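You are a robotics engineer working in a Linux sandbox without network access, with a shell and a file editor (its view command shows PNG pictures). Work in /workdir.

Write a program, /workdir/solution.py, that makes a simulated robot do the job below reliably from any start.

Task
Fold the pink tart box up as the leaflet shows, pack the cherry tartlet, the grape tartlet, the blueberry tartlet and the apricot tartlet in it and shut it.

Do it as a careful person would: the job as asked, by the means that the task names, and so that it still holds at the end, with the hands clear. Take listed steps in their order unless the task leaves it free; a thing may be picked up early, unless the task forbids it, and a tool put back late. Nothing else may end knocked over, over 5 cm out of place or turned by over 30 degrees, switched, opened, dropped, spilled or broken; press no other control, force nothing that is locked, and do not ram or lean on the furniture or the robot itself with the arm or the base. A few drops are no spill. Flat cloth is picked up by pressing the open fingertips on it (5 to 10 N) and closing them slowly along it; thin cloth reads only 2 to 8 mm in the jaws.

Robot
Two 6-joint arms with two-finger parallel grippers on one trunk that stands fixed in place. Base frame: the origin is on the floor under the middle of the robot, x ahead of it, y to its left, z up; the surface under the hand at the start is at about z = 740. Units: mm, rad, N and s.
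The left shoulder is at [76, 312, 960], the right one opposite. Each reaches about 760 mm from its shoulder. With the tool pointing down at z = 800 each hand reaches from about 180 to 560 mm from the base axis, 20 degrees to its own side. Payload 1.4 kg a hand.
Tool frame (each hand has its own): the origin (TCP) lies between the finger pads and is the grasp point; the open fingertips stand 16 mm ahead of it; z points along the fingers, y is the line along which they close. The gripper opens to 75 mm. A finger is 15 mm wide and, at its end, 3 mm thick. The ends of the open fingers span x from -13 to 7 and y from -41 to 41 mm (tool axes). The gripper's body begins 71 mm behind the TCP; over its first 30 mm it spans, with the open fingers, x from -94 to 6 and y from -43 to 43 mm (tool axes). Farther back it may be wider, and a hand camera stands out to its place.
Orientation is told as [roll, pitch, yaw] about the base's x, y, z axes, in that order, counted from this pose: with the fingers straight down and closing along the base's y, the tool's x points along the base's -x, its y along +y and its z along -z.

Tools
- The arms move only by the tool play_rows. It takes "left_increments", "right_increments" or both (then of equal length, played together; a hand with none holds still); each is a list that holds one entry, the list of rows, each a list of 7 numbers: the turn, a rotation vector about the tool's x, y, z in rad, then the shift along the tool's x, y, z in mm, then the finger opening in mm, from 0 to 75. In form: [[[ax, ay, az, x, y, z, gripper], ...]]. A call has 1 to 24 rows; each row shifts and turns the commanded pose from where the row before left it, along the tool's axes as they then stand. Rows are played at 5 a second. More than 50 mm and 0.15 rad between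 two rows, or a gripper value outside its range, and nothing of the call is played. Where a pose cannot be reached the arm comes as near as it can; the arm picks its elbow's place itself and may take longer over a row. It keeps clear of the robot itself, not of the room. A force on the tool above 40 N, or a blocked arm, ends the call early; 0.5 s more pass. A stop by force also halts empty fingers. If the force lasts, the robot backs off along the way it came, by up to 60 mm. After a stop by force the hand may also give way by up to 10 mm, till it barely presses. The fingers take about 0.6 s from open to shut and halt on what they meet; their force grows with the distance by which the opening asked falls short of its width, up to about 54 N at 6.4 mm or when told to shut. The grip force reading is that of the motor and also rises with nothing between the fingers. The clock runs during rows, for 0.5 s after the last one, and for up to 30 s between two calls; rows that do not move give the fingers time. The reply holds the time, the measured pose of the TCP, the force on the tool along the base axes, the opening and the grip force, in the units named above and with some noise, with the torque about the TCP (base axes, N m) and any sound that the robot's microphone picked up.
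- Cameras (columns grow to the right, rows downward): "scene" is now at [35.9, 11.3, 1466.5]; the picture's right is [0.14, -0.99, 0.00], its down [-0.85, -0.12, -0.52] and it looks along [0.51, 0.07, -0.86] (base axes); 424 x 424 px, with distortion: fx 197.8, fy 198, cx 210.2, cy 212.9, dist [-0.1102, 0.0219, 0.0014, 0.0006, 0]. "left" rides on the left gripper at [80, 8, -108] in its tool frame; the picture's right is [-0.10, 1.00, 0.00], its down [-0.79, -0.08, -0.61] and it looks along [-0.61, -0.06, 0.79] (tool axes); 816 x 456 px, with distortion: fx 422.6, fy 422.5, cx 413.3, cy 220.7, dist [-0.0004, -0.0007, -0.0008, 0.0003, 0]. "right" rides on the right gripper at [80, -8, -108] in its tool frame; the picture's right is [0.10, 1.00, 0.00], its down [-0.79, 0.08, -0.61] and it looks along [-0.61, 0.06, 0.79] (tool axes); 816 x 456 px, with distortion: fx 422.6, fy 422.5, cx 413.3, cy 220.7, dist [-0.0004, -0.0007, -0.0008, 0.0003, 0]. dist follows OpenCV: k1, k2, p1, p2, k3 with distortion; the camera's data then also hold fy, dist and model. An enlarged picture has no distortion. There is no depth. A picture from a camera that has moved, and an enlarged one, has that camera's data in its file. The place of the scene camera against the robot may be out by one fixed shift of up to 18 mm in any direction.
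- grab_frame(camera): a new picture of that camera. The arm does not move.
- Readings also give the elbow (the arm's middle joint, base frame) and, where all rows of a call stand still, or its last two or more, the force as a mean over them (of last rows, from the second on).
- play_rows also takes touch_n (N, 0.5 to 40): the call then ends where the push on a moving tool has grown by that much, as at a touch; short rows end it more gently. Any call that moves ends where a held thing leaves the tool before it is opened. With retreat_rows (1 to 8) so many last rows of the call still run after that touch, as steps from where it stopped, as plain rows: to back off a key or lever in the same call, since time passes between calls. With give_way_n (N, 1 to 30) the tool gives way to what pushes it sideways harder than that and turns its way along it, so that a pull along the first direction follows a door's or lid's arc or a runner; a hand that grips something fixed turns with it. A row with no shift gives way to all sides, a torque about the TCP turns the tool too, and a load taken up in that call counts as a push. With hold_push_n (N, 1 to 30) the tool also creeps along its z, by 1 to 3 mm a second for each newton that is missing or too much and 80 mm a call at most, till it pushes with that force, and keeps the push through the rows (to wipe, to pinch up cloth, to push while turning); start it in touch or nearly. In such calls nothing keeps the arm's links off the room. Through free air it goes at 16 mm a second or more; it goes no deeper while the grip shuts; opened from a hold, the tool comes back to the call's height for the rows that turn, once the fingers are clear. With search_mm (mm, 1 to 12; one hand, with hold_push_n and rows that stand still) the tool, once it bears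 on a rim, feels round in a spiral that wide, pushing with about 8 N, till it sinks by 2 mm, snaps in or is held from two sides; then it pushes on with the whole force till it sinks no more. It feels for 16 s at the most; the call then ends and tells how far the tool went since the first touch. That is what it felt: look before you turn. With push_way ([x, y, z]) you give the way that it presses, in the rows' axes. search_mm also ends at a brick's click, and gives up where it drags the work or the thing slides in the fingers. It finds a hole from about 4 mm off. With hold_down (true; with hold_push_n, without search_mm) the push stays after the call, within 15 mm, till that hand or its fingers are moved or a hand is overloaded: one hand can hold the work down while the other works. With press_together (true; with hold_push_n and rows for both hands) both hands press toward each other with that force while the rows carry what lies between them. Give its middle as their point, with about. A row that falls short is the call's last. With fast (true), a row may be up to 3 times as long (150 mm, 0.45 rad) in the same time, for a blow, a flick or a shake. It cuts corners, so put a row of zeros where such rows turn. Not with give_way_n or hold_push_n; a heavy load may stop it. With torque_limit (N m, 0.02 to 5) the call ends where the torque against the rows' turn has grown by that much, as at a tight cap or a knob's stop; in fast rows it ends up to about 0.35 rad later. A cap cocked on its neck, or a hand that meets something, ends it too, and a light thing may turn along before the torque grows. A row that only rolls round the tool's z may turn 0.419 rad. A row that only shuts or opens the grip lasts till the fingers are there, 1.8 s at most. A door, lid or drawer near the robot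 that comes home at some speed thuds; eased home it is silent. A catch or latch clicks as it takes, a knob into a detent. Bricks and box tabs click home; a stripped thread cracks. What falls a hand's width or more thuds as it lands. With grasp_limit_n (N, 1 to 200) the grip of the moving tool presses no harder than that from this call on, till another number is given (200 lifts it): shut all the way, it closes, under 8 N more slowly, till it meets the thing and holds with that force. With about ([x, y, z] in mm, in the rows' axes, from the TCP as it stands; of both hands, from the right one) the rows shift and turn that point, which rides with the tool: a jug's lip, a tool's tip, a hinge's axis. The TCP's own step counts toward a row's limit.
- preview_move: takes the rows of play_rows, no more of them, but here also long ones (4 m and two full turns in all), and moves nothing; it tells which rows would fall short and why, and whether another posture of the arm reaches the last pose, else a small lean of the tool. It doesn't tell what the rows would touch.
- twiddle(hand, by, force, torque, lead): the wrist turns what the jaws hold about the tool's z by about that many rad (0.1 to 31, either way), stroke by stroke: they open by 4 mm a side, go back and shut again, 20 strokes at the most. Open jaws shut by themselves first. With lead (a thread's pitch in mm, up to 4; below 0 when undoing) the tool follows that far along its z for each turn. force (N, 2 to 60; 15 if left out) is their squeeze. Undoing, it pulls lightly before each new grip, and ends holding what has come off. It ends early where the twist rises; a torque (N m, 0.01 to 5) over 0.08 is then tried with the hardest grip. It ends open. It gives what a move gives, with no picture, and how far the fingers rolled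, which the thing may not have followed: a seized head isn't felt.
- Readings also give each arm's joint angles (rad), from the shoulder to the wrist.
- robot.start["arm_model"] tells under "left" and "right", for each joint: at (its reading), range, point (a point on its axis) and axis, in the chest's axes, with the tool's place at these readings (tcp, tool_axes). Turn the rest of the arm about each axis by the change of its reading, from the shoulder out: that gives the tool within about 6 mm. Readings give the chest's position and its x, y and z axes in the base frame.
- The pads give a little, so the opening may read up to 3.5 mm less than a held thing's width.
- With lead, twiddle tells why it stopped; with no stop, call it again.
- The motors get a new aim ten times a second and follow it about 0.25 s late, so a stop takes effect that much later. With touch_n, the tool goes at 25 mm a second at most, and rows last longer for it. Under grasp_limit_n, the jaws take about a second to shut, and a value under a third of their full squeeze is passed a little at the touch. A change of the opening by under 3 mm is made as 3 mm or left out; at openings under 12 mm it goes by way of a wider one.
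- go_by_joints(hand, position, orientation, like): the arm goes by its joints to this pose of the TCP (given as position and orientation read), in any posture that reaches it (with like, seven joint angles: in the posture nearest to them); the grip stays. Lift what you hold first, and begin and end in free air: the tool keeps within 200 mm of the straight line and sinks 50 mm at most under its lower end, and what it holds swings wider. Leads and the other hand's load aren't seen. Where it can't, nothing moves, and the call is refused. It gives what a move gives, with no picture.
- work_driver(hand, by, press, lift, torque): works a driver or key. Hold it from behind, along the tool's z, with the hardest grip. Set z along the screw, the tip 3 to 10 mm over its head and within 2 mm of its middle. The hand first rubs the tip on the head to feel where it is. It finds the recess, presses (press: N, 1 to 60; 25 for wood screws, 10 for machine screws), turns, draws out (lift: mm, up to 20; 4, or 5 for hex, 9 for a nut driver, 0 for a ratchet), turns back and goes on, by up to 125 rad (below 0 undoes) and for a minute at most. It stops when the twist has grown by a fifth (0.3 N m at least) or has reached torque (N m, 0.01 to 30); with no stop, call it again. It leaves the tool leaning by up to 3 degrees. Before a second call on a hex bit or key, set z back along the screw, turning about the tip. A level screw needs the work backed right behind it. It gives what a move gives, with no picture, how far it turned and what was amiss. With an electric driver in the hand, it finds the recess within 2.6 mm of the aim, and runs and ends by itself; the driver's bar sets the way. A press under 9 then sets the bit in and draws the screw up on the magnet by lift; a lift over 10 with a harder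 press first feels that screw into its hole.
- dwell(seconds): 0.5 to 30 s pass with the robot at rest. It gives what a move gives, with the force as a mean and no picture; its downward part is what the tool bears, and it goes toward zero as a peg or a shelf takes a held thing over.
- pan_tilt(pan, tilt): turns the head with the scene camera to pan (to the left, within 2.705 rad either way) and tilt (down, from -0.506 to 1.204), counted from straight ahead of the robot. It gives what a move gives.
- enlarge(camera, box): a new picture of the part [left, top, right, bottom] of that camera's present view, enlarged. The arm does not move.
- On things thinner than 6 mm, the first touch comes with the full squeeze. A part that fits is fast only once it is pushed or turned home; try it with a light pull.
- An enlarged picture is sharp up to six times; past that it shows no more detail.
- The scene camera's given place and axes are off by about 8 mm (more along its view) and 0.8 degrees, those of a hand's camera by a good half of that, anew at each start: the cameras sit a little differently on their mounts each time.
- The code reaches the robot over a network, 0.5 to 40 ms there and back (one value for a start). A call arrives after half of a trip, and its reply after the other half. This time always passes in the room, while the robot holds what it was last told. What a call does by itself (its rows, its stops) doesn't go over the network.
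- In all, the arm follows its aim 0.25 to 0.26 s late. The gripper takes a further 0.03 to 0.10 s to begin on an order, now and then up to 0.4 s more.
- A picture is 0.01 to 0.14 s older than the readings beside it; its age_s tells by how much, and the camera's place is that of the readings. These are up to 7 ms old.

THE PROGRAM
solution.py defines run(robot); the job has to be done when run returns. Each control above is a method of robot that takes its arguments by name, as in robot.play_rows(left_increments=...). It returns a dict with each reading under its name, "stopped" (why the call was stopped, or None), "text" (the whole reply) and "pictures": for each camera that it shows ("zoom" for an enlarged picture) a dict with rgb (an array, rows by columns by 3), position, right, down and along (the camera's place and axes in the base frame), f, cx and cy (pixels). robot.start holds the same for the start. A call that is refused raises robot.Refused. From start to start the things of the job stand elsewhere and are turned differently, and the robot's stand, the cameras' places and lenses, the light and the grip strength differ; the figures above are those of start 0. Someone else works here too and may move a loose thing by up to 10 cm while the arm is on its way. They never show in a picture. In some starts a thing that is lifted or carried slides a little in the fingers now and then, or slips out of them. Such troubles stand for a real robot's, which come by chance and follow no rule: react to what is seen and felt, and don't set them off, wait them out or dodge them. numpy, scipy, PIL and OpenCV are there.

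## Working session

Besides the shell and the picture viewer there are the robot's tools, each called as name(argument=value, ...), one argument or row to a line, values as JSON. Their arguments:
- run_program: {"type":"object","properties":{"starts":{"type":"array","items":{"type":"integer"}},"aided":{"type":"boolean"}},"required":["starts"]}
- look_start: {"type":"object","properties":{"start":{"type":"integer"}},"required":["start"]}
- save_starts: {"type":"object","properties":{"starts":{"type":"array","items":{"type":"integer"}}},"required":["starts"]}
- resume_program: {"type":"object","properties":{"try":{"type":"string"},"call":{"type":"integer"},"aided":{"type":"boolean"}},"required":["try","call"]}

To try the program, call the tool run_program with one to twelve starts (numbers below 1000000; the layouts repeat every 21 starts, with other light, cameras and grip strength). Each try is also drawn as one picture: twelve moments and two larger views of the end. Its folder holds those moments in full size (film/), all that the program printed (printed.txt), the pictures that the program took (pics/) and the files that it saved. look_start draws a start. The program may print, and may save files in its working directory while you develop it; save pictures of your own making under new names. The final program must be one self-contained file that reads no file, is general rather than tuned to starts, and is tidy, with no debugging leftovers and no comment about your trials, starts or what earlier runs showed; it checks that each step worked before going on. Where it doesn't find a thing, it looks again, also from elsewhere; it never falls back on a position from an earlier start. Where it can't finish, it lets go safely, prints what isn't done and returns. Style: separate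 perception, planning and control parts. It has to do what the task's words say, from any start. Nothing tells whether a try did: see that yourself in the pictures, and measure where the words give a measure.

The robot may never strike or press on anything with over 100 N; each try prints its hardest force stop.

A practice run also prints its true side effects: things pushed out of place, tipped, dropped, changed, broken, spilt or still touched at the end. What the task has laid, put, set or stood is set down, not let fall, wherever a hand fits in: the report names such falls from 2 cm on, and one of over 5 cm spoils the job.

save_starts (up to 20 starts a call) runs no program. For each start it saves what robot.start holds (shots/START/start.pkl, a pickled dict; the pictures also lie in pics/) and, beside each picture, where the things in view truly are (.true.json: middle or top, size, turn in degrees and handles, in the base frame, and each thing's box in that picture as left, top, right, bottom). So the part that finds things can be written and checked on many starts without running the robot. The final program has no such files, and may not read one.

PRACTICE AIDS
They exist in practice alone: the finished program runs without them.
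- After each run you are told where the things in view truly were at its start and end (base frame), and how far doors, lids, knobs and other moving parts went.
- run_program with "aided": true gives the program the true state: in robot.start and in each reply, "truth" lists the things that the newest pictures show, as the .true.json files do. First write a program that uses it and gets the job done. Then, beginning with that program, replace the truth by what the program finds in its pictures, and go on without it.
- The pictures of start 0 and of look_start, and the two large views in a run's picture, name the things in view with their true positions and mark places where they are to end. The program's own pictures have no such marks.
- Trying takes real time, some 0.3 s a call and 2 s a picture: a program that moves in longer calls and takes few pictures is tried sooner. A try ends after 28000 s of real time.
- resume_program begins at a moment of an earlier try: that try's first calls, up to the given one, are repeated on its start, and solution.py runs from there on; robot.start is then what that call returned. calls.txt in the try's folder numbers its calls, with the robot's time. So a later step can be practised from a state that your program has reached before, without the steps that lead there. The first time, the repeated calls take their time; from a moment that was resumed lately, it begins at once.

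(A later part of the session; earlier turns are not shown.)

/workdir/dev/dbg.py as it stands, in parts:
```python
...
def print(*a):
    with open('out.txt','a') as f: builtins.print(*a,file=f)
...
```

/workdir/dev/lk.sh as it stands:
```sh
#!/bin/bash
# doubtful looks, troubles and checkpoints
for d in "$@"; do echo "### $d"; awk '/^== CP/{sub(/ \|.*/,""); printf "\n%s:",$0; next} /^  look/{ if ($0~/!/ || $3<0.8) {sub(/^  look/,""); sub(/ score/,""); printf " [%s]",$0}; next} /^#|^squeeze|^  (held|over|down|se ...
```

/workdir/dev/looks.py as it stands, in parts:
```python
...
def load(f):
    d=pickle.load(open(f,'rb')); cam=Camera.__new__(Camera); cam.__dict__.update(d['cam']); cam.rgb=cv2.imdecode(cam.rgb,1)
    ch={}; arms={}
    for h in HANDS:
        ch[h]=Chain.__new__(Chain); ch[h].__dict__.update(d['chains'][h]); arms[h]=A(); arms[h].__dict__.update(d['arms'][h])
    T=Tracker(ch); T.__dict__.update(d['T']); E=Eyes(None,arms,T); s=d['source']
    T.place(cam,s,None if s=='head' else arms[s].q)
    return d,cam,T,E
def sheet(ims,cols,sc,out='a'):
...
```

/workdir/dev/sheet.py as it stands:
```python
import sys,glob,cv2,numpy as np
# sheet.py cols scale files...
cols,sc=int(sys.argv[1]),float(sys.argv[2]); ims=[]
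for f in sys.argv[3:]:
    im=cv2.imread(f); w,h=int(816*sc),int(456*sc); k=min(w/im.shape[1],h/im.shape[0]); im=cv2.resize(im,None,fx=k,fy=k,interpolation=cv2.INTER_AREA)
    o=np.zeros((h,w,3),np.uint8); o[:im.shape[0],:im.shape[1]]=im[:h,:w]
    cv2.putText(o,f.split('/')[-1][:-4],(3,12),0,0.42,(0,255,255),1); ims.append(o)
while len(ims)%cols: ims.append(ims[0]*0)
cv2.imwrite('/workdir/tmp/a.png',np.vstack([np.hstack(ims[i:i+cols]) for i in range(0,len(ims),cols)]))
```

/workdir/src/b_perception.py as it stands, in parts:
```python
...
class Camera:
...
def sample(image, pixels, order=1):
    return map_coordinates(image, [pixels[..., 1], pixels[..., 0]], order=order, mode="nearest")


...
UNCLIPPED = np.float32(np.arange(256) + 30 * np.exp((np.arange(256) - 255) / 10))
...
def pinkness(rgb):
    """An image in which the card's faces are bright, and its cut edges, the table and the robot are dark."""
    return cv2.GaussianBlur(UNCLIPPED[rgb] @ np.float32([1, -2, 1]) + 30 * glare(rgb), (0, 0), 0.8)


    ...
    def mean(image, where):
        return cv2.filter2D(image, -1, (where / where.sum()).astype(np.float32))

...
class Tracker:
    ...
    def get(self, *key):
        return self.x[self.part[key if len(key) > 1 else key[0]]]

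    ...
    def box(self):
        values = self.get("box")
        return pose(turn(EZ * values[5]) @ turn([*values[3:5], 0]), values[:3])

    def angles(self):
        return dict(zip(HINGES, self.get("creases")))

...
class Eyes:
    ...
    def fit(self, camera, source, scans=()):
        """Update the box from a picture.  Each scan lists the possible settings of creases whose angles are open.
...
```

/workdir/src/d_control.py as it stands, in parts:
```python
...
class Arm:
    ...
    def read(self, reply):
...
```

```bash
cd /workdir && W=420 dev/lk.sh runs/086_start{110,114,116,109,111,117,123}
```

```text
### runs/086_start110

== CP 41 t=64 lay the blank ready: [#45 r 0.71 109c err(4,-8,-0) ] [#52 r 0.76 133c err(4,-8,-0) NS=13/10] [#145 r 1.00 60 err(6,-7,-0) NFE=-0/-44! NBE=0/-44!]
== CP 195 t=340 raise the side walls: [#228 l 0.86 121c err(4,-8,0) NBE=-44/-5!]
== CP 248 t=420 turn in the front ears: [#255 l 0.74 117c err(2,-6,-0) ]
== CP 282 t=474 raise the front wall: [#338 h 0.98 267 err(4,-8,0) front=90/90 rim=90/80! inner=90/99! FBE=-5/-6 NBE=-18/-18] [#340 r 0.98 52 err(4,-8,0) rim=90/80! inner=90/99!]
== CP 350 t=569 lock the front wall:
== CP 390 t=626 turn in the back ears:
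== CP 510 t=872 fold the lid's flap and wings:
== CP 544 t=926 raise the back wall:
   TEST wrong place
   Carrying the grape tartlet: the left arm cannot reach [ 342. -123.  829.].
== CP 653 t=1080 pack the tartlets: [#687 l 0.77 64c err(6,-6,-1) ]
   Trying to shut the lid: TEST lid let go. [#738 l 0.60 64c err(3,-7,-0) ] [#743 l 0.98 85 err(5,-6,0) lid=92/92 flap=105/88!]
== CP 758 t=1217 shut the lid:
   END 758 1217.3 (377,-112,1)y-6 NS=90 FS=90 NBE=90 FBE=89 back=88 lid=95 NW=94 FW=90 

### runs/086_start114

== CP 41 t=64 lay the blank ready: [#145 r 1.00 37 err(-5,0,1) NFE=-0/-43! NBE=0/-43!]
== CP 169 t=296 raise the side walls: [#200 l 0.91 124 err(-6,0,1) NBE=-43/-6!]
== CP 220 t=375 turn in the front ears:
== CP 259 t=433 raise the front wall: [#295 h 0.98 260 err(-6,0,1) front=89/90 rim=90/81! inner=90/98! FBE=-4/-4 NBE=-20/-19] [#297 r 1.00 49 err(-6,0,1) rim=90/81! inner=90/98!]
== CP 307 t=505 lock the front wall:
== CP 347 t=562 turn in the back ears:
== CP 478 t=814 fold the lid's flap and wings:
== CP 508 t=865 raise the back wall:
   TEST wrong place
   Carrying the grape tartlet: the left arm cannot reach [ 337. -129.  829.].
== CP 620 t=1027 pack the tartlets:
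   Trying to shut the lid: TEST lid let go. [#660 h 0.88 412 err(-7,-1,1) back=38/33 lid=29/36!] [#662 l 0.95 200 err(-7,-1,1) back=39/33 lid=28/36!] [#709 l 0.79 62c err(-7,-2,1) lid=65/72! flap=103/92!] [#715 l 0.82 63c err(-7,0,0) lid=77/82 flap=105/91!]
== CP 731 t=1170 shut the lid:
   END 731 1169.7 (382,-145,1)y-7 NS=90 FS=90 NFE=90 NBE=89 FBE=90 back=88 lid=95 NW=92 FW=89 

### runs/086_start116

== CP 49 t=75 lay the blank ready: [#168 r 1.00 61 err(1,-0,0) NFE=-0/-41! NBE=0/-41!]
== CP 195 t=332 raise the side walls: [#225 l 0.89 137 err(-2,-3,1) NBE=-41/-4!]
== CP 245 t=411 turn in the front ears:
== CP 281 t=466 raise the front wall: [#321 h 0.97 270 err(-1,-3,1) front=89/90 rim=90/80! inner=90/99! FBE=-4/-4 NBE=-17/-16] [#323 r 0.98 48 err(-1,-3,1) rim=90/80! inner=90/99!]
== CP 331 t=542 lock the front wall:
== CP 371 t=599 turn in the back ears:
== CP 491 t=835 fold the lid's flap and wings:
== CP 524 t=888 raise the back wall:
   TEST wrong place
   Carrying the grape tartlet: the left arm cannot reach [ 354. -131.  829.].
== CP 659 t=1079 pack the tartlets:
   Trying to shut the lid: TEST lid let go. [#742 l 0.70 78c err(-2,-3,0) ] [#748 l 0.49 49c err(-1,-3,0) lid=81/84 flap=103/91!] [#763 h 0.78 197c err(0,-2,0) back=89/88 lid=95/95 flap=90/85 NBE=85/89]
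== CP 763 t=1215 shut the lid:
   END 763 1214.9 (380,-116,1)y-4 NS=90 FS=90 NBE=89 FBE=89 back=88 lid=95 NW=94 FW=91 

### runs/086_start109

== CP 33 t=50 lay the blank ready: [#139 r 1.00 64 err(12,0,1) NFE=-0/-43! NBE=0/-43!]
== CP 191 t=326 raise the side walls: [#220 l 0.88 144 err(8,-1,1) NBE=-44/-4!]
== CP 240 t=403 turn in the front ears:
== CP 275 t=458 raise the front wall: [#316 h 0.97 264 err(9,-1,1) front=89/90 rim=90/81! inner=90/98! FBE=-5/-5 NBE=-17/-16] [#318 r 1.00 52 err(8,-1,1) rim=90/81! inner=90/98!]
== CP 324 t=531 lock the front wall:
== CP 364 t=588 turn in the back ears:
== CP 463 t=778 fold the lid's flap and wings:
== CP 497 t=831 raise the back wall:
== CP 608 t=987 pack the tartlets: [#639 l 0.72 64c err(8,0,1) ] [#651 l 0.69 79c err(7,-2,0) ] [#659 l 0.82 64c err(8,0,1) lid=77/81 flap=105/91!] [#676 h 0.79 229c err(9,-1,1) back=89/88 lid=93/95]
== CP 676 t=1073 shut the lid:
   END 676 1073.4 (374,-137,1)y-2 NS=90 FS=90 NFE=90 NBE=89 FBE=90 back=88 lid=95 NW=95 FW=91 

### runs/086_start111

== CP 41 t=64 lay the blank ready:
   Folding the near side: a move was cut short (stopped in row 15 (right hand): the force on the tool passed its limit at 40 N (the readings are from after the stop); the commanded pose is now the measured one). [#150 r 1.00 53 err(7,-3,-0) NFE=-0/-43! NBE=0/-42!]
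== CP 173 t=299 raise the side walls: [#204 l 0.89 142 err(3,-4,-0) NBE=-43/-5!]
== CP 224 t=379 turn in the front ears:
== CP 255 t=430 raise the front wall: [#291 h 0.97 262 err(7,-3,-1) front=90/90 rim=90/80! inner=90/99! FBE=-4/-4 NBE=-17/-16] [#293 r 1.00 49 err(7,-2,-1) rim=90/80! inner=90/99!]
== CP 303 t=501 lock the front wall:
== CP 343 t=558 turn in the back ears:
== CP 454 t=774 fold the lid's flap and wings:
== CP 488 t=827 raise the back wall:
== CP 600 t=992 pack the tartlets: [#650 l 0.75 82c err(5,-3,-0) ] [#657 l 0.86 66c err(7,-1,-0) lid=79/82 flap=105/92!]
== CP 674 t=1085 shut the lid:
   END 674 1085.0 (375,-128,1)y-1 NS=90 FS=90 NFE=90 NBE=90 FBE=89 back=88 lid=95 NW=95 FW=91 

### runs/086_start117

== CP 49 t=76 lay the blank ready: [#158 r 1.00 57 err(3,7,1) NFE=-0/-43! NBE=0/-43!]
== CP 184 t=317 raise the side walls: [#214 l 0.86 115c err(2,7,1) NBE=-43/-7!]
== CP 234 t=397 turn in the front ears:
== CP 268 t=450 raise the front wall: [#311 h 0.96 263 err(2,7,0) front=90/90 rim=90/80! inner=90/99! FBE=-4/-4 NBE=-20/-20] [#313 r 0.98 51 err(2,7,0) rim=90/80! inner=90/99!]
== CP 319 t=527 lock the front wall:
== CP 359 t=584 turn in the back ears:
== CP 451 t=767 fold the lid's flap and wings:
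== CP 484 t=820 raise the back wall:
== CP 580 t=973 pack the tartlets: [#632 l 0.64 45c err(-1,7,1) ] [#638 l 0.89 74 err(2,9,1) lid=84/86 flap=105/91!]
== CP 654 t=1065 shut the lid:
   END 654 1064.8 (386,-136,1)y-1 NS=90 FS=90 NFE=90 NBE=89 FBE=89 rim=90 back=88 lid=95 NW=95 FW=91 

### runs/086_start123

== CP 41 t=64 lay the blank ready: [#140 r 0.98 52 err(4,-1,-0) NFE=-0/-43! NBE=0/-43!]
== CP 162 t=288 raise the side walls: [#191 l 0.87 122c err(1,-3,-0) NBE=-41/-5!]
== CP 211 t=366 turn in the front ears:
== CP 245 t=422 raise the front wall: [#287 h 0.99 265 err(3,-3,-0) front=90/90 rim=90/80! inner=90/99! FBE=-4/-4 NBE=-18/-18] [#289 r 1.00 50 err(3,-3,-0) rim=90/80! inner=90/99!]
== CP 297 t=498 lock the front wall:
== CP 337 t=556 turn in the back ears:
== CP 436 t=753 fold the lid's flap and wings:
== CP 468 t=805 raise the back wall: [#517 l 0.70 125c err(-5,18,-1) ]
== CP 572 t=962 pack the tartlets: [#620 l 0.88 72c err(3,-3,-0) lid=92/86 flap=105/91!]
== CP 636 t=1045 shut the lid:
   END 636 1044.8 (378,-116,1)y-2 NS=90 FS=90 NBE=90 FBE=89 back=88 lid=95 NW=90 FW=91 
```

```bash
cd /workdir && python3 dev/sheet.py 2 0.9 runs/086_start112/o0008_right.jpg runs/086_start112/o0012_right.jpg runs/086_start112/o0037_right.jpg runs/086_start112/o0055_right.jpg
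```

```text
(no output)
```

View /workdir/tmp/a.png

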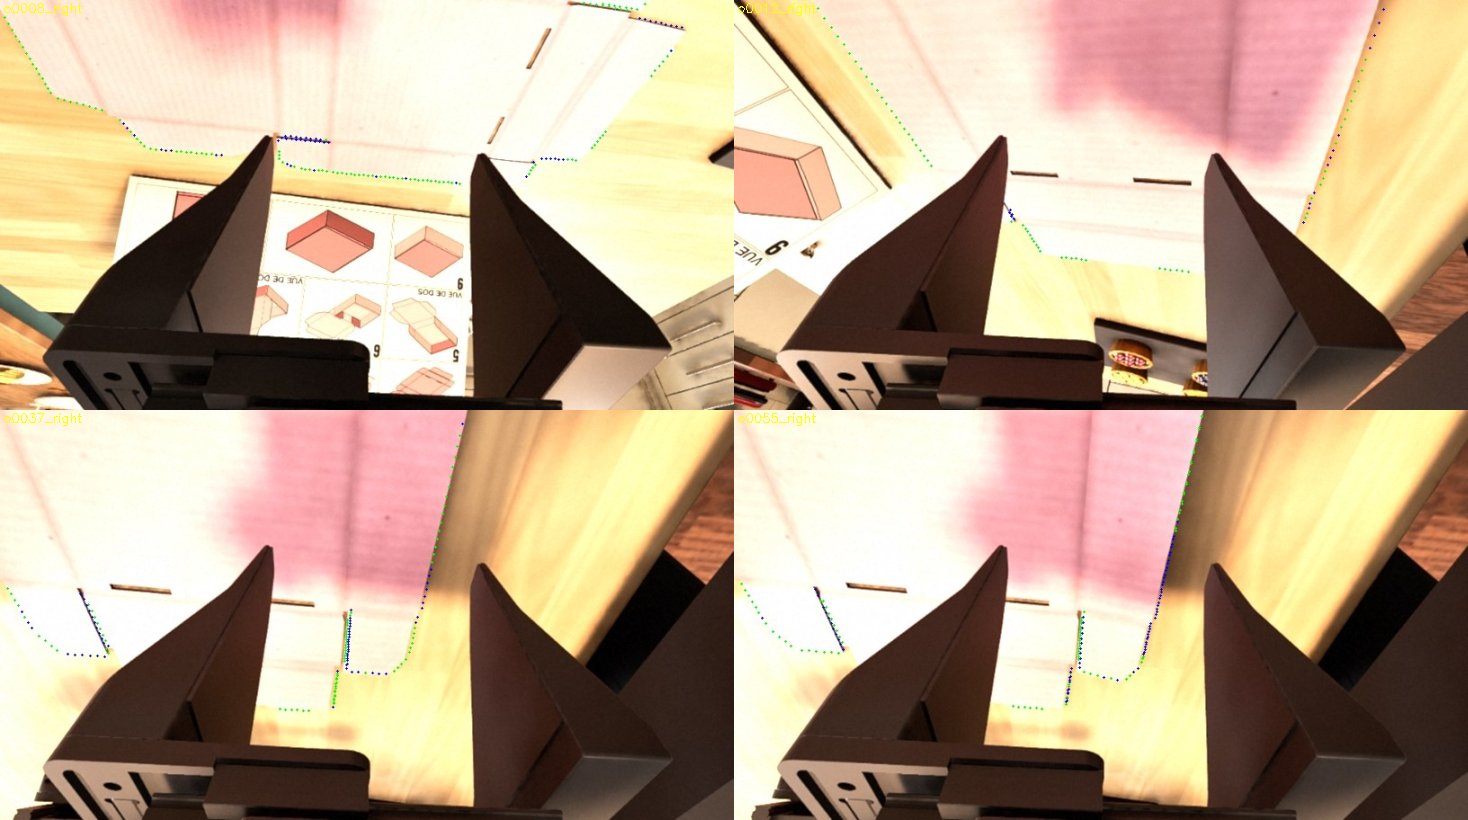

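```bash
cd /workdir && cat > tmp/pk.py <<'EOF'
exec(open('/workdir/dev/looks.py').read())
ims=[]
for n in sys.argv[2:]:
    d,cam,T,E=load(f'/workdir/runs/{sys.argv[1]}/look{int(n):04d}.pkl')
    E.fit(cam,d['source'],d['scans']); f=T.last_fit; print(n,E.last_share,'found',f['found'].mean(),'miss pct',np.percentile(f['miss'][f['found']],[10,25,50,75,90]))
    p=pinkness(cam.rgb); im=np.dstack([np.clip(p*1.5+128,0,255).astype(np.uint8)]*3).copy()
    for q,ok,fo,m,nn in zip(f['pixels'],f['fits'],f['found'],f['miss'],f['normals']):
        cv2.circle(im,tuple(np.round(q).astype(int)),1,(0,255,0) if ok else (255,0,0) if fo else (0,0,255),-1)
    ims+=[(n,cam.rgb),(n,im)]
    for k in np.flatnonzero(~f['fits'])[::12]:
        line=f['pixels'][k]+f['normals'][k]*np.arange(-6,6.1,1.5)[:,None]
        print('  ',f['pixels'][k].round(),'%.1f'%f['miss'][k],f['found'][k],sample(p,line).round().astype(int),'B',sample(cam.rgb[...,2],line),'G',sample(cam.rgb[...,1],line))
sheet(ims,2,0.95)
EOF
python3 tmp/pk.py 086_start112 55 12
```

```text
55 (np.float64(0.5060975609756098), np.int64(83), 2) found 0.75 miss pct [-2.29 -1.09 -0.28  0.43  1.5 ]
   [369. 324.] 1.5 True [-51 -51 -34 -33 -34 -44 -53 -60 -67] B [231 220 171 144 145 152 155 157 162] G [255 255 230 223 227 235 240 242 244]
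   [375. 287.] -2.7 True [ 19  25  18   7   2  -5 -13 -20 -26] B [199 190 159 128 126 125 131 144 189] G [230 223 207 197 204 205 212 218 238]
   [ 31. 231.] 1.5 True [34 34 30 29 23 14  2 -9 -7] B [255 253 255 255 253 252 250 246 246] G [253 253 255 255 255 255 255 253 254]
   [477. 191.] -2.7 True [114 105  72  34  12   7   6   6   6] B [176 177 157  70  44  45  48  49  48] G [169 171 157  83  67  69  74  76  77]
   [489. 140.] -1.8 True [95 93 81 44 17  7  5  4  5] B [208 206 203 116  43  41  44  42  45] G [198 197 200 123  62  64  69  69  72]
   [384. 286.] -3.2 False [-49 -49 -50 -48 -45 -36 -12  -4   2] B [233 233 233 232 230 223 177 133 129] G [255 255 255 255 254 252 227 201 205]
   [460. 252.] -3.0 False [-34 -40 -22  -4  -1  -8 -15 -24 -31] B [239 230 170 132 126 128 134 139 145] G [253 255 217 202 205 208 216 223 228]
12 (np.float64(0.7333333333333333), np.int64(55), 2) found 0.8974358974358975 miss pct [-0.61 -0.28  0.17  0.98  1.75]
   [307. 233.] 2.4 True [-14 -11  -9 -10  -1  12   0 -12  -7] B [247 247 248 247 236 126 215 245 249] G [255 255 255 255 245 138 228 254 255]
   [722.  10.] -0.6 False [16 14 13 12 10 10 12 16 20] B [ 88  88  94  97 100 107 114 118 121] G [138 141 147 153 158 167 176 183 186]
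```

View /workdir/tmp/a.png

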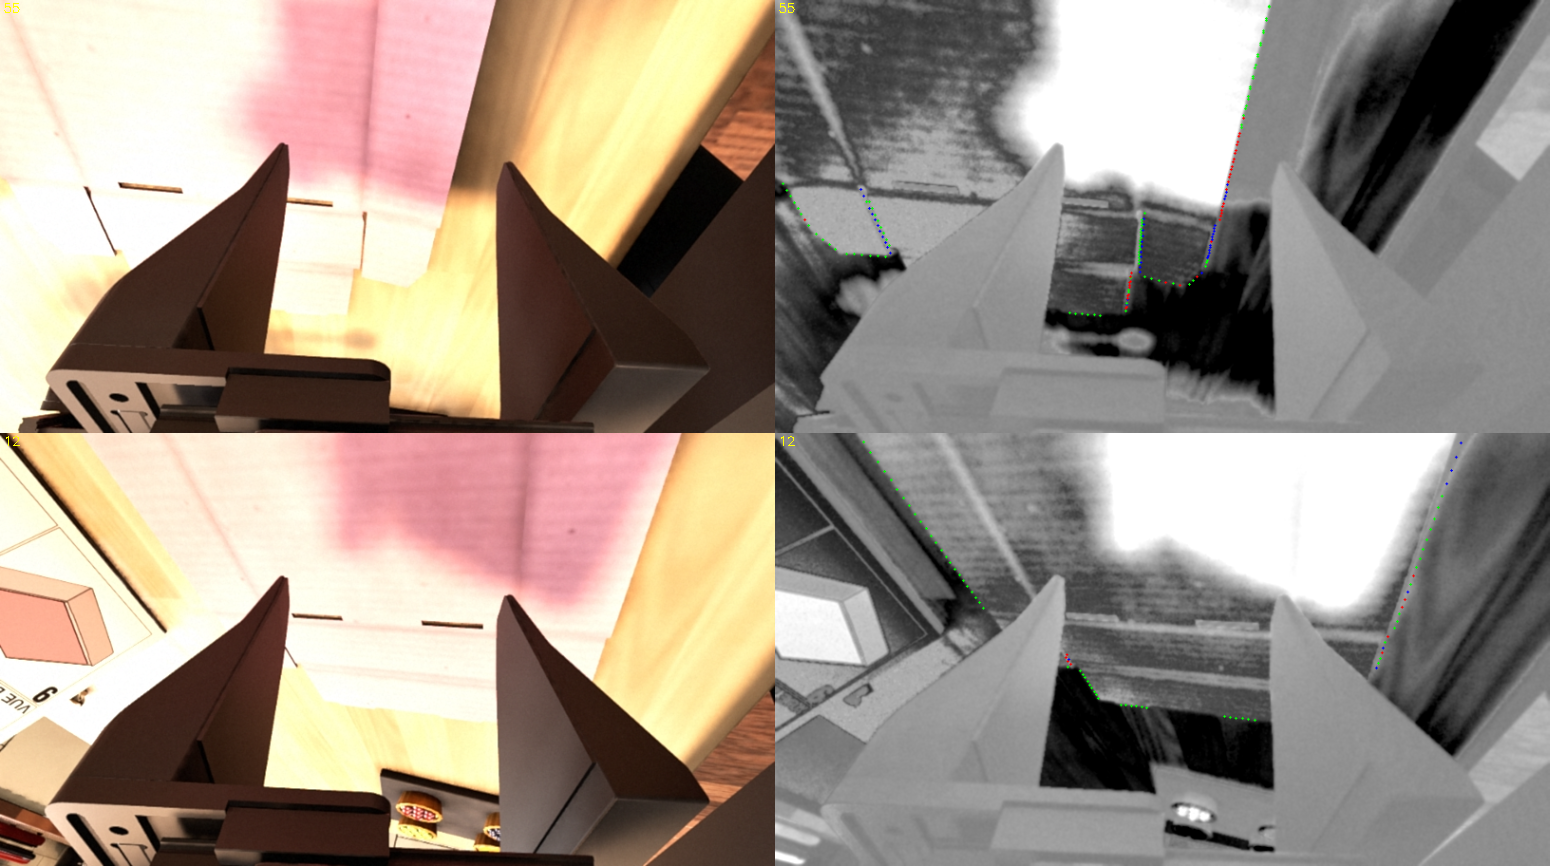

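```bash
cd /workdir && cat > tmp/idx.py <<'EOF'
import glob,pickle,numpy as np,cv2,collections
rows=[]
for f in sorted(glob.glob('/workdir/runs/0[78]*/look*.pkl')):
    d=pickle.load(open(f,'rb'))
    if 'scans' not in d: continue
    rgb=cv2.imdecode(d['cam']['rgb'],1)
    rows.append((f,d['source'],(rgb[...,0]>250).mean(),(rgb[...,1]>250).mean(),(rgb.min(2)>250).mean(),rgb.mean((0,1))))
pickle.dump(rows,open('tmp/idx.pkl','wb'))
by=collections.defaultdict(list)
for r in rows: by[r[0].split('/')[-2].split('_')[1],r[1]].append(r)
print(len(rows))
o=[]
for k,v in by.items():
    m=np.mean([r[5] for r in v],0)
    o.append((np.mean([r[2] for r in v]),k,len(v),np.mean([r[3] for r in v]),np.mean([r[4] for r in v]),m.round()))
for r in sorted(o,key=lambda r:-r[0])[:22]: print('%.2f'%r[0],r[1],r[2],'G %.2f all %.2f'%r[3:5],r[5])
print('darkest'); 
for r in sorted(o,key=lambda r:r[5].sum())[:6]: print('%.2f'%r[0],r[1],r[2],'G %.2f all %.2f'%r[3:5],r[5])
print(len(o))
EOF
python3 tmp/idx.py; df -h /workdir | tail -1; ls shots | wc -l
```

```text
3656
0.56 ('start112', 'right') 9 G 0.26 all 0.04 [187. 164. 140.]
0.37 ('start110', 'left') 23 G 0.17 all 0.08 [166. 138. 122.]
0.34 ('start112', 'left') 4 G 0.05 all 0.01 [187. 153. 138.]
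0.34 ('start5', 'head') 19 G 0.02 all 0.01 [200. 160. 141.]
0.34 ('start75', 'left') 22 G 0.06 all 0.02 [176. 144. 127.]
0.32 ('start110', 'right') 44 G 0.02 all 0.00 [177. 141. 119.]
0.31 ('start19', 'head') 2 G 0.00 all 0.00 [219. 165. 134.]
0.30 ('start68', 'right') 42 G 0.04 all 0.01 [171. 137. 123.]
0.28 ('start25', 'right') 86 G 0.01 all 0.00 [174. 137. 125.]
0.24 ('start35', 'left') 30 G 0.06 all 0.04 [168. 139. 134.]
0.23 ('start25', 'head') 45 G 0.01 all 0.00 [217. 174. 159.]
0.21 ('start74', 'left') 23 G 0.05 all 0.02 [167. 134. 123.]
0.21 ('start109', 'right') 41 G 0.01 all 0.00 [167. 121. 104.]
0.21 ('start5', 'right') 20 G 0.04 all 0.02 [149. 122. 113.]
0.17 ('start68', 'left') 25 G 0.02 all 0.01 [158. 125. 114.]
0.16 ('start96', 'left') 24 G 0.02 all 0.01 [147. 111.  93.]
0.16 ('start90', 'head') 17 G 0.00 all 0.00 [209. 140. 111.]
0.15 ('start56', 'right') 44 G 0.00 all 0.00 [167. 129. 116.]
0.15 ('start56', 'left') 21 G 0.05 all 0.03 [158. 132. 120.]
0.14 ('start117', 'left') 21 G 0.00 all 0.00 [136.  96.  78.]
0.14 ('start35', 'right') 61 G 0.01 all 0.01 [155. 122. 117.]
0.14 ('start28', 'left') 23 G 0.02 all 0.01 [165. 129. 113.]
darkest
0.00 ('start30', 'right') 123 G 0.00 all 0.00 [117.  79.  65.]
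0.04 ('start123', 'right') 39 G 0.00 all 0.00 [126.  85.  69.]
0.00 ('start51', 'left') 28 G 0.00 all 0.00 [124.  87.  72.]
0.00 ('start69', 'right') 40 G 0.00 all 0.00 [130.  89.  69.]
0.02 ('start81', 'right') 44 G 0.00 all 0.00 [139.  93.  70.]
0.00 ('start13', 'left') 11 G 0.00 all 0.00 [123.  98.  84.]
126
/dev/vda        252G  9.8G   72G  12% /
20
```

```bash
cd /workdir && cat > tmp/feat.py <<'EOF'
exec(open('/workdir/dev/looks.py').read())
import random,multiprocessing as mp
cv2.setNumThreads(1)
rows=pickle.load(open('tmp/idx.pkl','rb')); random.seed(1)
good=[r[0] for r in rows if re.search('/08[056]_',r[0]) and r[2]<0.12 and int(r[0][-8:-4])>15]
files=random.sample(good,int(sys.argv[1]))
hot=[r[0] for r in rows if r[2]>0.42]; hot=[f for f in hot if '112' in f]+random.sample([f for f in hot if '112' not in f],40)
old=pinkness
def mk(k,lo,ex,br=0.0):
    def p(rgb):
        red,green,blue=np.float32(rgb).transpose(2,0,1)
        red=np.maximum(red,green*(1+k*np.clip((red-lo)/(253-lo),0,1)))
        if ex: blue=UNCLIPPED[rgb[...,2]]
        return cv2.GaussianBlur(red-2*green+blue+br*np.maximum(green-200,0),(0,0),0.8)
    return p
V={'old':old,'k25':mk(.25,240,0),'k25x':mk(.25,240,1),'k3x':mk(.32,240,1),'k25xb':mk(.25,240,1,0.4)}
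if len(sys.argv)>2: V={k:V[k] for k in sys.argv[2].split(',')}
G=[(1,1,1),(1.4,1.4,1.25),(1.65,1.6,1.45),(1.4,1.45,1.6)]
def run1(f,v,g):
    global pinkness
    pinkness=V.get(v,old)
    d,cam,T,E=load(f); cam.rgb=np.clip(cam.rgb*np.float32(g),0,255).astype(np.uint8)
    r=E.fit(cam,d['source'],d['scans']); rel=np.linalg.inv(T.box())@cam.pose
    K=[k for s in d['scans'] for k in s[0]]
    return r,rel[:3,3],{k:T.angles()[k] for k in K},d['truth']
def job(f):
    ref=run1(f,'old',G[0]); o={}
    for v in V:
        for g in (G if f in files else G[:1]):
            r=ref if (v,g)==('old',G[0]) else run1(f,v,g)
            o[v,g]=(r[0],np.linalg.norm(r[1]-ref[1]),any(abs(np.degrees(a)-r[3][k])>7 for k,a in r[2].items() if k not in('rim','inner')))
    return o
with mp.Pool(2) as P: R=P.map(job,files+hot,4)
for name,S,GG in (('sim',R[:len(files)],G),('hot',R[len(files):],G[:1])):
    for g in GG:
        for v in V:
            a=np.array([o[v,g] for o in S],float)
            print(name,g,v.ljust(6),'share %.3f  <.7: %d <.55: %d  moved>4: %d med %.1f  scanbad %d'%(a[:,0].mean(),(a[:,0]<.7).sum(),(a[:,0]<.55).sum(),(a[:,1]>4).sum(),np.median(a[:,1]),a[:,2].sum()))
print('112',*[ '%s %s'%(v,np.round([o[v,G[0]][0] for o,f in zip(R[len(files):],hot) if '112' in f],2)) for v in V],sep='\n')
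EOF
export OMP_NUM_THREADS=1 OPENBLAS_NUM_THREADS=1; time python3 tmp/feat.py 70
```

```text
sim (1, 1, 1) old    share 0.960  <.7: 2 <.55: 1  moved>4: 0 med 0.0  scanbad 0
sim (1, 1, 1) k25    share 0.954  <.7: 1 <.55: 1  moved>4: 0 med 0.1  scanbad 0
sim (1, 1, 1) k25x   share 0.952  <.7: 2 <.55: 1  moved>4: 0 med 0.1  scanbad 0
sim (1, 1, 1) k3x    share 0.945  <.7: 2 <.55: 1  moved>4: 0 med 0.1  scanbad 0
sim (1, 1, 1) k25xb  share 0.944  <.7: 2 <.55: 1  moved>4: 0 med 0.1  scanbad 0
sim (1.4, 1.4, 1.25) old    share 0.858  <.7: 11 <.55: 3  moved>4: 2 med 0.6  scanbad 4
sim (1.4, 1.4, 1.25) k25    share 0.874  <.7: 5 <.55: 0  moved>4: 0 med 0.6  scanbad 2
sim (1.4, 1.4, 1.25) k25x   share 0.871  <.7: 3 <.55: 0  moved>4: 0 med 0.6  scanbad 2
sim (1.4, 1.4, 1.25) k3x    share 0.887  <.7: 2 <.55: 0  moved>4: 0 med 0.5  scanbad 0
sim (1.4, 1.4, 1.25) k25xb  share 0.876  <.7: 2 <.55: 0  moved>4: 0 med 0.6  scanbad 1
sim (1.65, 1.6, 1.45) old    share 0.812  <.7: 11 <.55: 3  moved>4: 3 med 0.7  scanbad 8
sim (1.65, 1.6, 1.45) k25    share 0.860  <.7: 4 <.55: 0  moved>4: 0 med 0.7  scanbad 2
sim (1.65, 1.6, 1.45) k25x   share 0.859  <.7: 1 <.55: 0  moved>4: 1 med 0.8  scanbad 2
sim (1.65, 1.6, 1.45) k3x    share 0.868  <.7: 1 <.55: 0  moved>4: 0 med 0.8  scanbad 1
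sim (1.65, 1.6, 1.45) k25xb  share 0.862  <.7: 1 <.55: 0  moved>4: 1 med 0.8  scanbad 1
sim (1.4, 1.45, 1.6) old    share 0.889  <.7: 6 <.55: 1  moved>4: 1 med 0.6  scanbad 1
sim (1.4, 1.45, 1.6) k25    share 0.912  <.7: 1 <.55: 0  moved>4: 0 med 0.5  scanbad 0
sim (1.4, 1.45, 1.6) k25x   share 0.904  <.7: 1 <.55: 0  moved>4: 0 med 0.5  scanbad 0
sim (1.4, 1.45, 1.6) k3x    share 0.899  <.7: 1 <.55: 0  moved>4: 0 med 0.5  scanbad 1
sim (1.4, 1.45, 1.6) k25xb  share 0.890  <.7: 2 <.55: 0  moved>4: 0 med 0.5  scanbad 2
hot (1, 1, 1) old    share 0.889  <.7: 7 <.55: 4  moved>4: 0 med 0.0  scanbad 0
hot (1, 1, 1) k25    share 0.938  <.7: 0 <.55: 0  moved>4: 8 med 0.8  scanbad 0
hot (1, 1, 1) k25x   share 0.940  <.7: 1 <.55: 0  moved>4: 7 med 0.8  scanbad 0
hot (1, 1, 1) k3x    share 0.948  <.7: 0 <.55: 0  moved>4: 6 med 0.8  scanbad 0
hot (1, 1, 1) k25xb  share 0.943  <.7: 1 <.55: 0  moved>4: 7 med 0.8  scanbad 0
112
old [0.68 0.73 0.73 0.67 0.96 0.99 0.59 0.55 0.51 0.51 0.49]
k25 [0.99 0.99 0.97 0.88 0.98 0.99 0.94 0.95 0.91 0.91 0.97]
k25x [1.   0.99 0.99 0.93 0.98 0.99 0.97 0.94 0.94 0.89 0.96]
k3x [1.   1.   0.95 0.94 1.   1.   0.88 1.   0.99 0.92 0.99]
k25xb [1.   1.   0.99 0.94 0.99 1.   0.99 0.99 0.98 0.92 0.99]
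real	5m0.798s
user	9m10.606s
sys	0m29.123s
```

```bash
cd /workdir && ls && wc -l src/*.py dev/*.py && cat mk.sh && cat src/a_geometry.py
```

```text
bak
dev
mk.sh
pics
runs
shots
solution.py
src
start0
tmp
   226 src/a_geometry.py
   624 src/b_perception.py
   313 src/c_planning.py
   328 src/d_control.py
   827 src/e_job.py
    26 dev/an1.py
    39 dev/an2.py
    38 dev/blk.py
    14 dev/brief.py
    16 dev/coll.py
   116 dev/dbg.py
    54 dev/dry.py
    16 dev/e.py
    25 dev/e_grip.py
     6 dev/e_main.py
    25 dev/ev.py
    60 dev/fing.py
    68 dev/flat.py
    45 dev/handtarts.py
    12 dev/headtarts.py
    44 dev/kin.py
    75 dev/lib0.py
    22 dev/looks.py
    61 dev/marg.py
    22 dev/mont.py
    23 dev/pin.py
    14 dev/reach.py
     9 dev/sheet.py
    28 dev/strain.py
     9 dev/tarts.py
    25 dev/util.py
  3210 total
#!/bin/bash
cd /workdir; cat src/[a-z]_*.py dev/dbg.py dev/e.py > solution.py; python3 solution.py; date
"""Fold the pink tart box, pack the four tartlets in it and shut it.

Units are mm, rad, N and s.  Box axes: x across the box (away from the robot), y towards its
front wall, z up from the table.  Panels are described as they lie in the flat blank.
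"""
import contextlib
import itertools
import re

import cv2
import numpy as np
from scipy.ndimage import map_coordinates
from scipy.spatial.transform import Rotation

# ======================================================================================
# Geometry
# ======================================================================================

TABLE = 740.0
EX, EY, EZ = np.eye(3)
HANDS = ("left", "right")
POINTING_DOWN = np.diag([-1.0, 1.0, -1.0])


class Failed(Exception):
    """A step could not be done."""


def vec(*values):
    return np.array(values, float)


def unit(v):
    v = np.asarray(v, float)
    return v / np.maximum(np.linalg.norm(v, axis=-1, keepdims=True), 1e-12)


def cross(a, b):
    return a[..., [1, 2, 0]] * b[..., [2, 0, 1]] - a[..., [2, 0, 1]] * b[..., [1, 2, 0]]


def turn(v):
    """Rotation matrix of a rotation vector."""
    return cv2.Rodrigues(np.asarray(v, float))[0]


def turn_of(matrix):
    """Rotation vector of a rotation matrix."""
    return Rotation.from_matrix(matrix).as_rotvec()


def pose(rotation=np.eye(3), position=(0, 0, 0)):
    matrix = np.eye(4)
    matrix[:3, :3], matrix[:3, 3] = rotation, position
    return matrix


def turn_about(point, v):
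    rotation = turn(v)
    return pose(rotation, point - rotation @ point)


def apply(matrix, points):
    return np.asarray(points, float) @ matrix[:3, :3].T + matrix[:3, 3]


def axes(z, x):
    """Rotation with the given z axis and its x axis as near to x as can be."""
    z = unit(z)
    x = unit(np.asarray(x, float) - z * np.dot(x, z))
    return np.stack([x, cross(z, x), z], 1)


def blend(a, b, share):
    """The pose that lies that share of the way from a to b."""
    rotation = a[:3, :3] @ turn(share * turn_of(a[:3, :3].T @ b[:3, :3]))
    return pose(rotation, a[:3, 3] + share * (b[:3, 3] - a[:3, 3]))


def hinge_twist(point, axis):
    """Motion (shift of the origin, turn) made by a unit turn about an axis through a point."""
    return np.concatenate([cross(point, axis), axis], -1)


def rigid_twists(point, frame=np.eye(3)):
    """Six twists: shifts along the frame's axes, then turns about them through the point."""
    return np.vstack([np.hstack([frame.T, np.zeros((3, 3))]), hinge_twist(point[None], frame.T)])


# ======================================================================================
# The box
# ======================================================================================

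CARD = 3.0
HALF_WIDTH, HALF_LENGTH, HEIGHT = 81.5, 86.5, 49.0


class Panel:
    """One stiff piece of the blank.  Its outline starts and ends on the crease it hangs from."""

    def __init__(self, name, parent, pivot, axis, outline, creases=()):
        self.name, self.parent = name, parent
        self.pivot, self.axis = vec(*pivot, CARD / 2), vec(*axis, 0)
        self.outline = np.array(outline, float)
        self.cuts = [(a, b) for i, (a, b) in enumerate(zip(self.outline, self.outline[1:])) if i not in creases]
        hull = cv2.convexHull(self.outline.astype(np.float32))[:, 0].astype(float)
        self.middle = hull.mean(0)
        normals = unit(np.roll(hull, -1, 0) - hull)[:, ::-1] * [1, -1]
        self.normals = normals * np.sign(((hull - self.middle) * normals).sum(1))[:, None]
        self.limits = (hull * self.normals).sum(1)

    def outside(self, points):
        """How far points of the blank's plane lie outside the panel (below 0 within it)."""
        return (points[..., :2] @ self.normals.T - self.limits).max(-1)


def make_panels():
    def mirrored(half):
        return half + [(-x, y) for x, y in half[::-1]]

    panels = [
        Panel("base", None, (0, 0), (0, 0), mirrored([(81.5, -86.5), (81.5, 86.5)]), range(3)),
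        Panel("front", "base", (0, 86.5), (1, 0), mirrored([(81.5, 86.5), (82.9, 92), (82.9, 136.8)]), [0, 2, 4]),
        Panel("rim", "front", (0, 135.5), (1, 0), mirrored([(78.3, 135.5), (78.3, 142.5)]), range(3)),
        Panel("inner", "rim", (0, 142.5), (1, 0),
              mirrored([(78.3, 142.5), (75.8, 189.8), (62, 189.8), (60.5, 192.7), (29, 192.7), (27.5, 189.8)])),
        Panel("back", "base", (0, -86.5), (-1, 0), mirrored([(81.7, -86.5), (81.7, -135.5)]), [1]),
        Panel("lid", "back", (0, -135.5), (-1, 0), mirrored([(77.7, -135.5), (77.7, -298.5)]), range(3)),
        Panel("flap", "lid", (0, -298.5), (-1, 0), mirrored([(72, -298.5), (61, -340)]))]
    for side, s in (("far", 1), ("near", -1)):
        def placed(points):
            return [(s * x, y) for x, y in points]

        panels += [
            Panel(f"{side} side", "base", (s * 81.5, 0), (0, -s),
                  placed([(81.5, 84), (130.3, 84), (130.3, -84), (81.5, -84)]), [0, 2]),
            Panel(f"{side} front ear", f"{side} side", (0, 83.5), (1, 0),
                  placed([(84.6, 83.5), (84.6, 143.6), (118, 143.6), (128.4, 123.6), (128.4, 83.5)])),
            Panel(f"{side} back ear", f"{side} side", (0, -83.5), (-1, 0),
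                  placed([(85, -83.5), (85, -139.4), (119, -139.4), (128.7, -119.5), (128.7, -83.5)])),
            Panel(f"{side} wing", "lid", (s * 77, 0), (0, -s),
                  placed([(77.7, -142), (85, -144), (93, -150.5), (101, -159), (109, -171), (118.3, -186.5),
                          (118.3, -276.3), (77.7, -291.5)]))]
    return {panel.name: panel for panel in panels}


PANELS = make_panels()
HINGES = [name for name in PANELS if name != "base"]
HELD_BY_TABS = ("front", "rim", "inner", "near side", "far side", "near front ear", "far front ear")

TARTLETS = ("cherry", "grape", "blueberry", "apricot")
TART_RADIUS, TART_HEIGHT, TART_TAPER, BOARD = 26.3, 19.0, 0.35, 12.0


def lineage(name):
    """The hinges that move a panel."""
    return [] if name == "base" else lineage(PANELS[name].parent) + [name]


def fold(base, angles):
    """For each panel the pose that takes it from the flat blank to where it is."""
    poses = {"base": base}
    for name in HINGES:
        panel = PANELS[name]
        poses[name] = poses[panel.parent] @ turn_about(panel.pivot, panel.axis * angles.get(name, 0.0))
    return poses


# ======================================================================================
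# The arms
# ======================================================================================

TIP = vec(3, 0, 15)


class Chain:
    """Kinematics of one arm.  Poses are those of the TCP."""

    USED = [0, 1, 3, 4, 5, 6]

    def __init__(self, start, hand):
        model = start["arm_model"][hand]
        chest = vec(*start["chest position"])
        self.zero = vec(*model["at"])[self.USED]
        self.low, self.high = np.array(model["range"])[self.USED].T
        self.points = np.array(model["point"])[self.USED] + chest
        self.axes = unit(np.array(model["axis"])[self.USED])
        self.tool = pose(axes(model["tool_axes"][2], model["tool_axes"][0]), model["tcp"] + chest)

    def links(self, q):
        """The tool's pose, and a point and the direction of each joint's axis."""
        moved, points, directions = np.eye(4), np.empty((6, 3)), np.empty((6, 3))
        for j in range(6):
            points[j], directions[j] = apply(moved, self.points[j]), moved[:3, :3] @ self.axes[j]
            moved = moved @ turn_about(self.points[j], self.axes[j] * (q[j] - self.zero[j]))
        return moved @ self.tool, points, directions

    def forward(self, q):
        return self.links(q)[0]

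    def solve(self, goal, q):
        """Joint angles near q for a pose, and what is left of the miss (about mm)."""
        q = np.array(q, float)
        for _ in range(40):
            tool, points, directions = self.links(q)
            miss = np.r_[(goal[:3, 3] - tool[:3, 3]) / 200, turn_of(goal[:3, :3] @ tool[:3, :3].T)]
            if np.abs(miss).max() < 5e-5:
                break
            jacobian = np.vstack([cross(directions, tool[:3, 3] - points).T / 200, directions.T])
            step = np.linalg.solve(jacobian.T @ jacobian + 1e-4 * np.eye(6), jacobian.T @ miss)
            q = q + step * min(1.0, 0.4 / np.abs(step).max())
        return q, 200 * np.linalg.norm(miss)

    def guess(self, goal):
        """A posture from which solve finds the usual, elbow-up solution."""
        dx, dy = goal[:2, 3] - self.points[0, :2]
        return vec(np.arctan2(dy, dx) * self.axes[0, 2], 0.8, 1.3, 0.6, 1.57, 0.0)

    def margin(self, q):
        """How far the nearest joint is from its end."""
        return min((q - self.low).min(), (self.high - q).min())

    def torques(self, q, force, point=TIP, moment=(0, 0, 0)):
        """Joint torques (N m) that make a point of the tool push with a force, and twist with a moment."""
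        tool, points, directions = self.links(q)
        return cross(directions, apply(tool, point) - points) @ force / 1000 + directions @ moment
```

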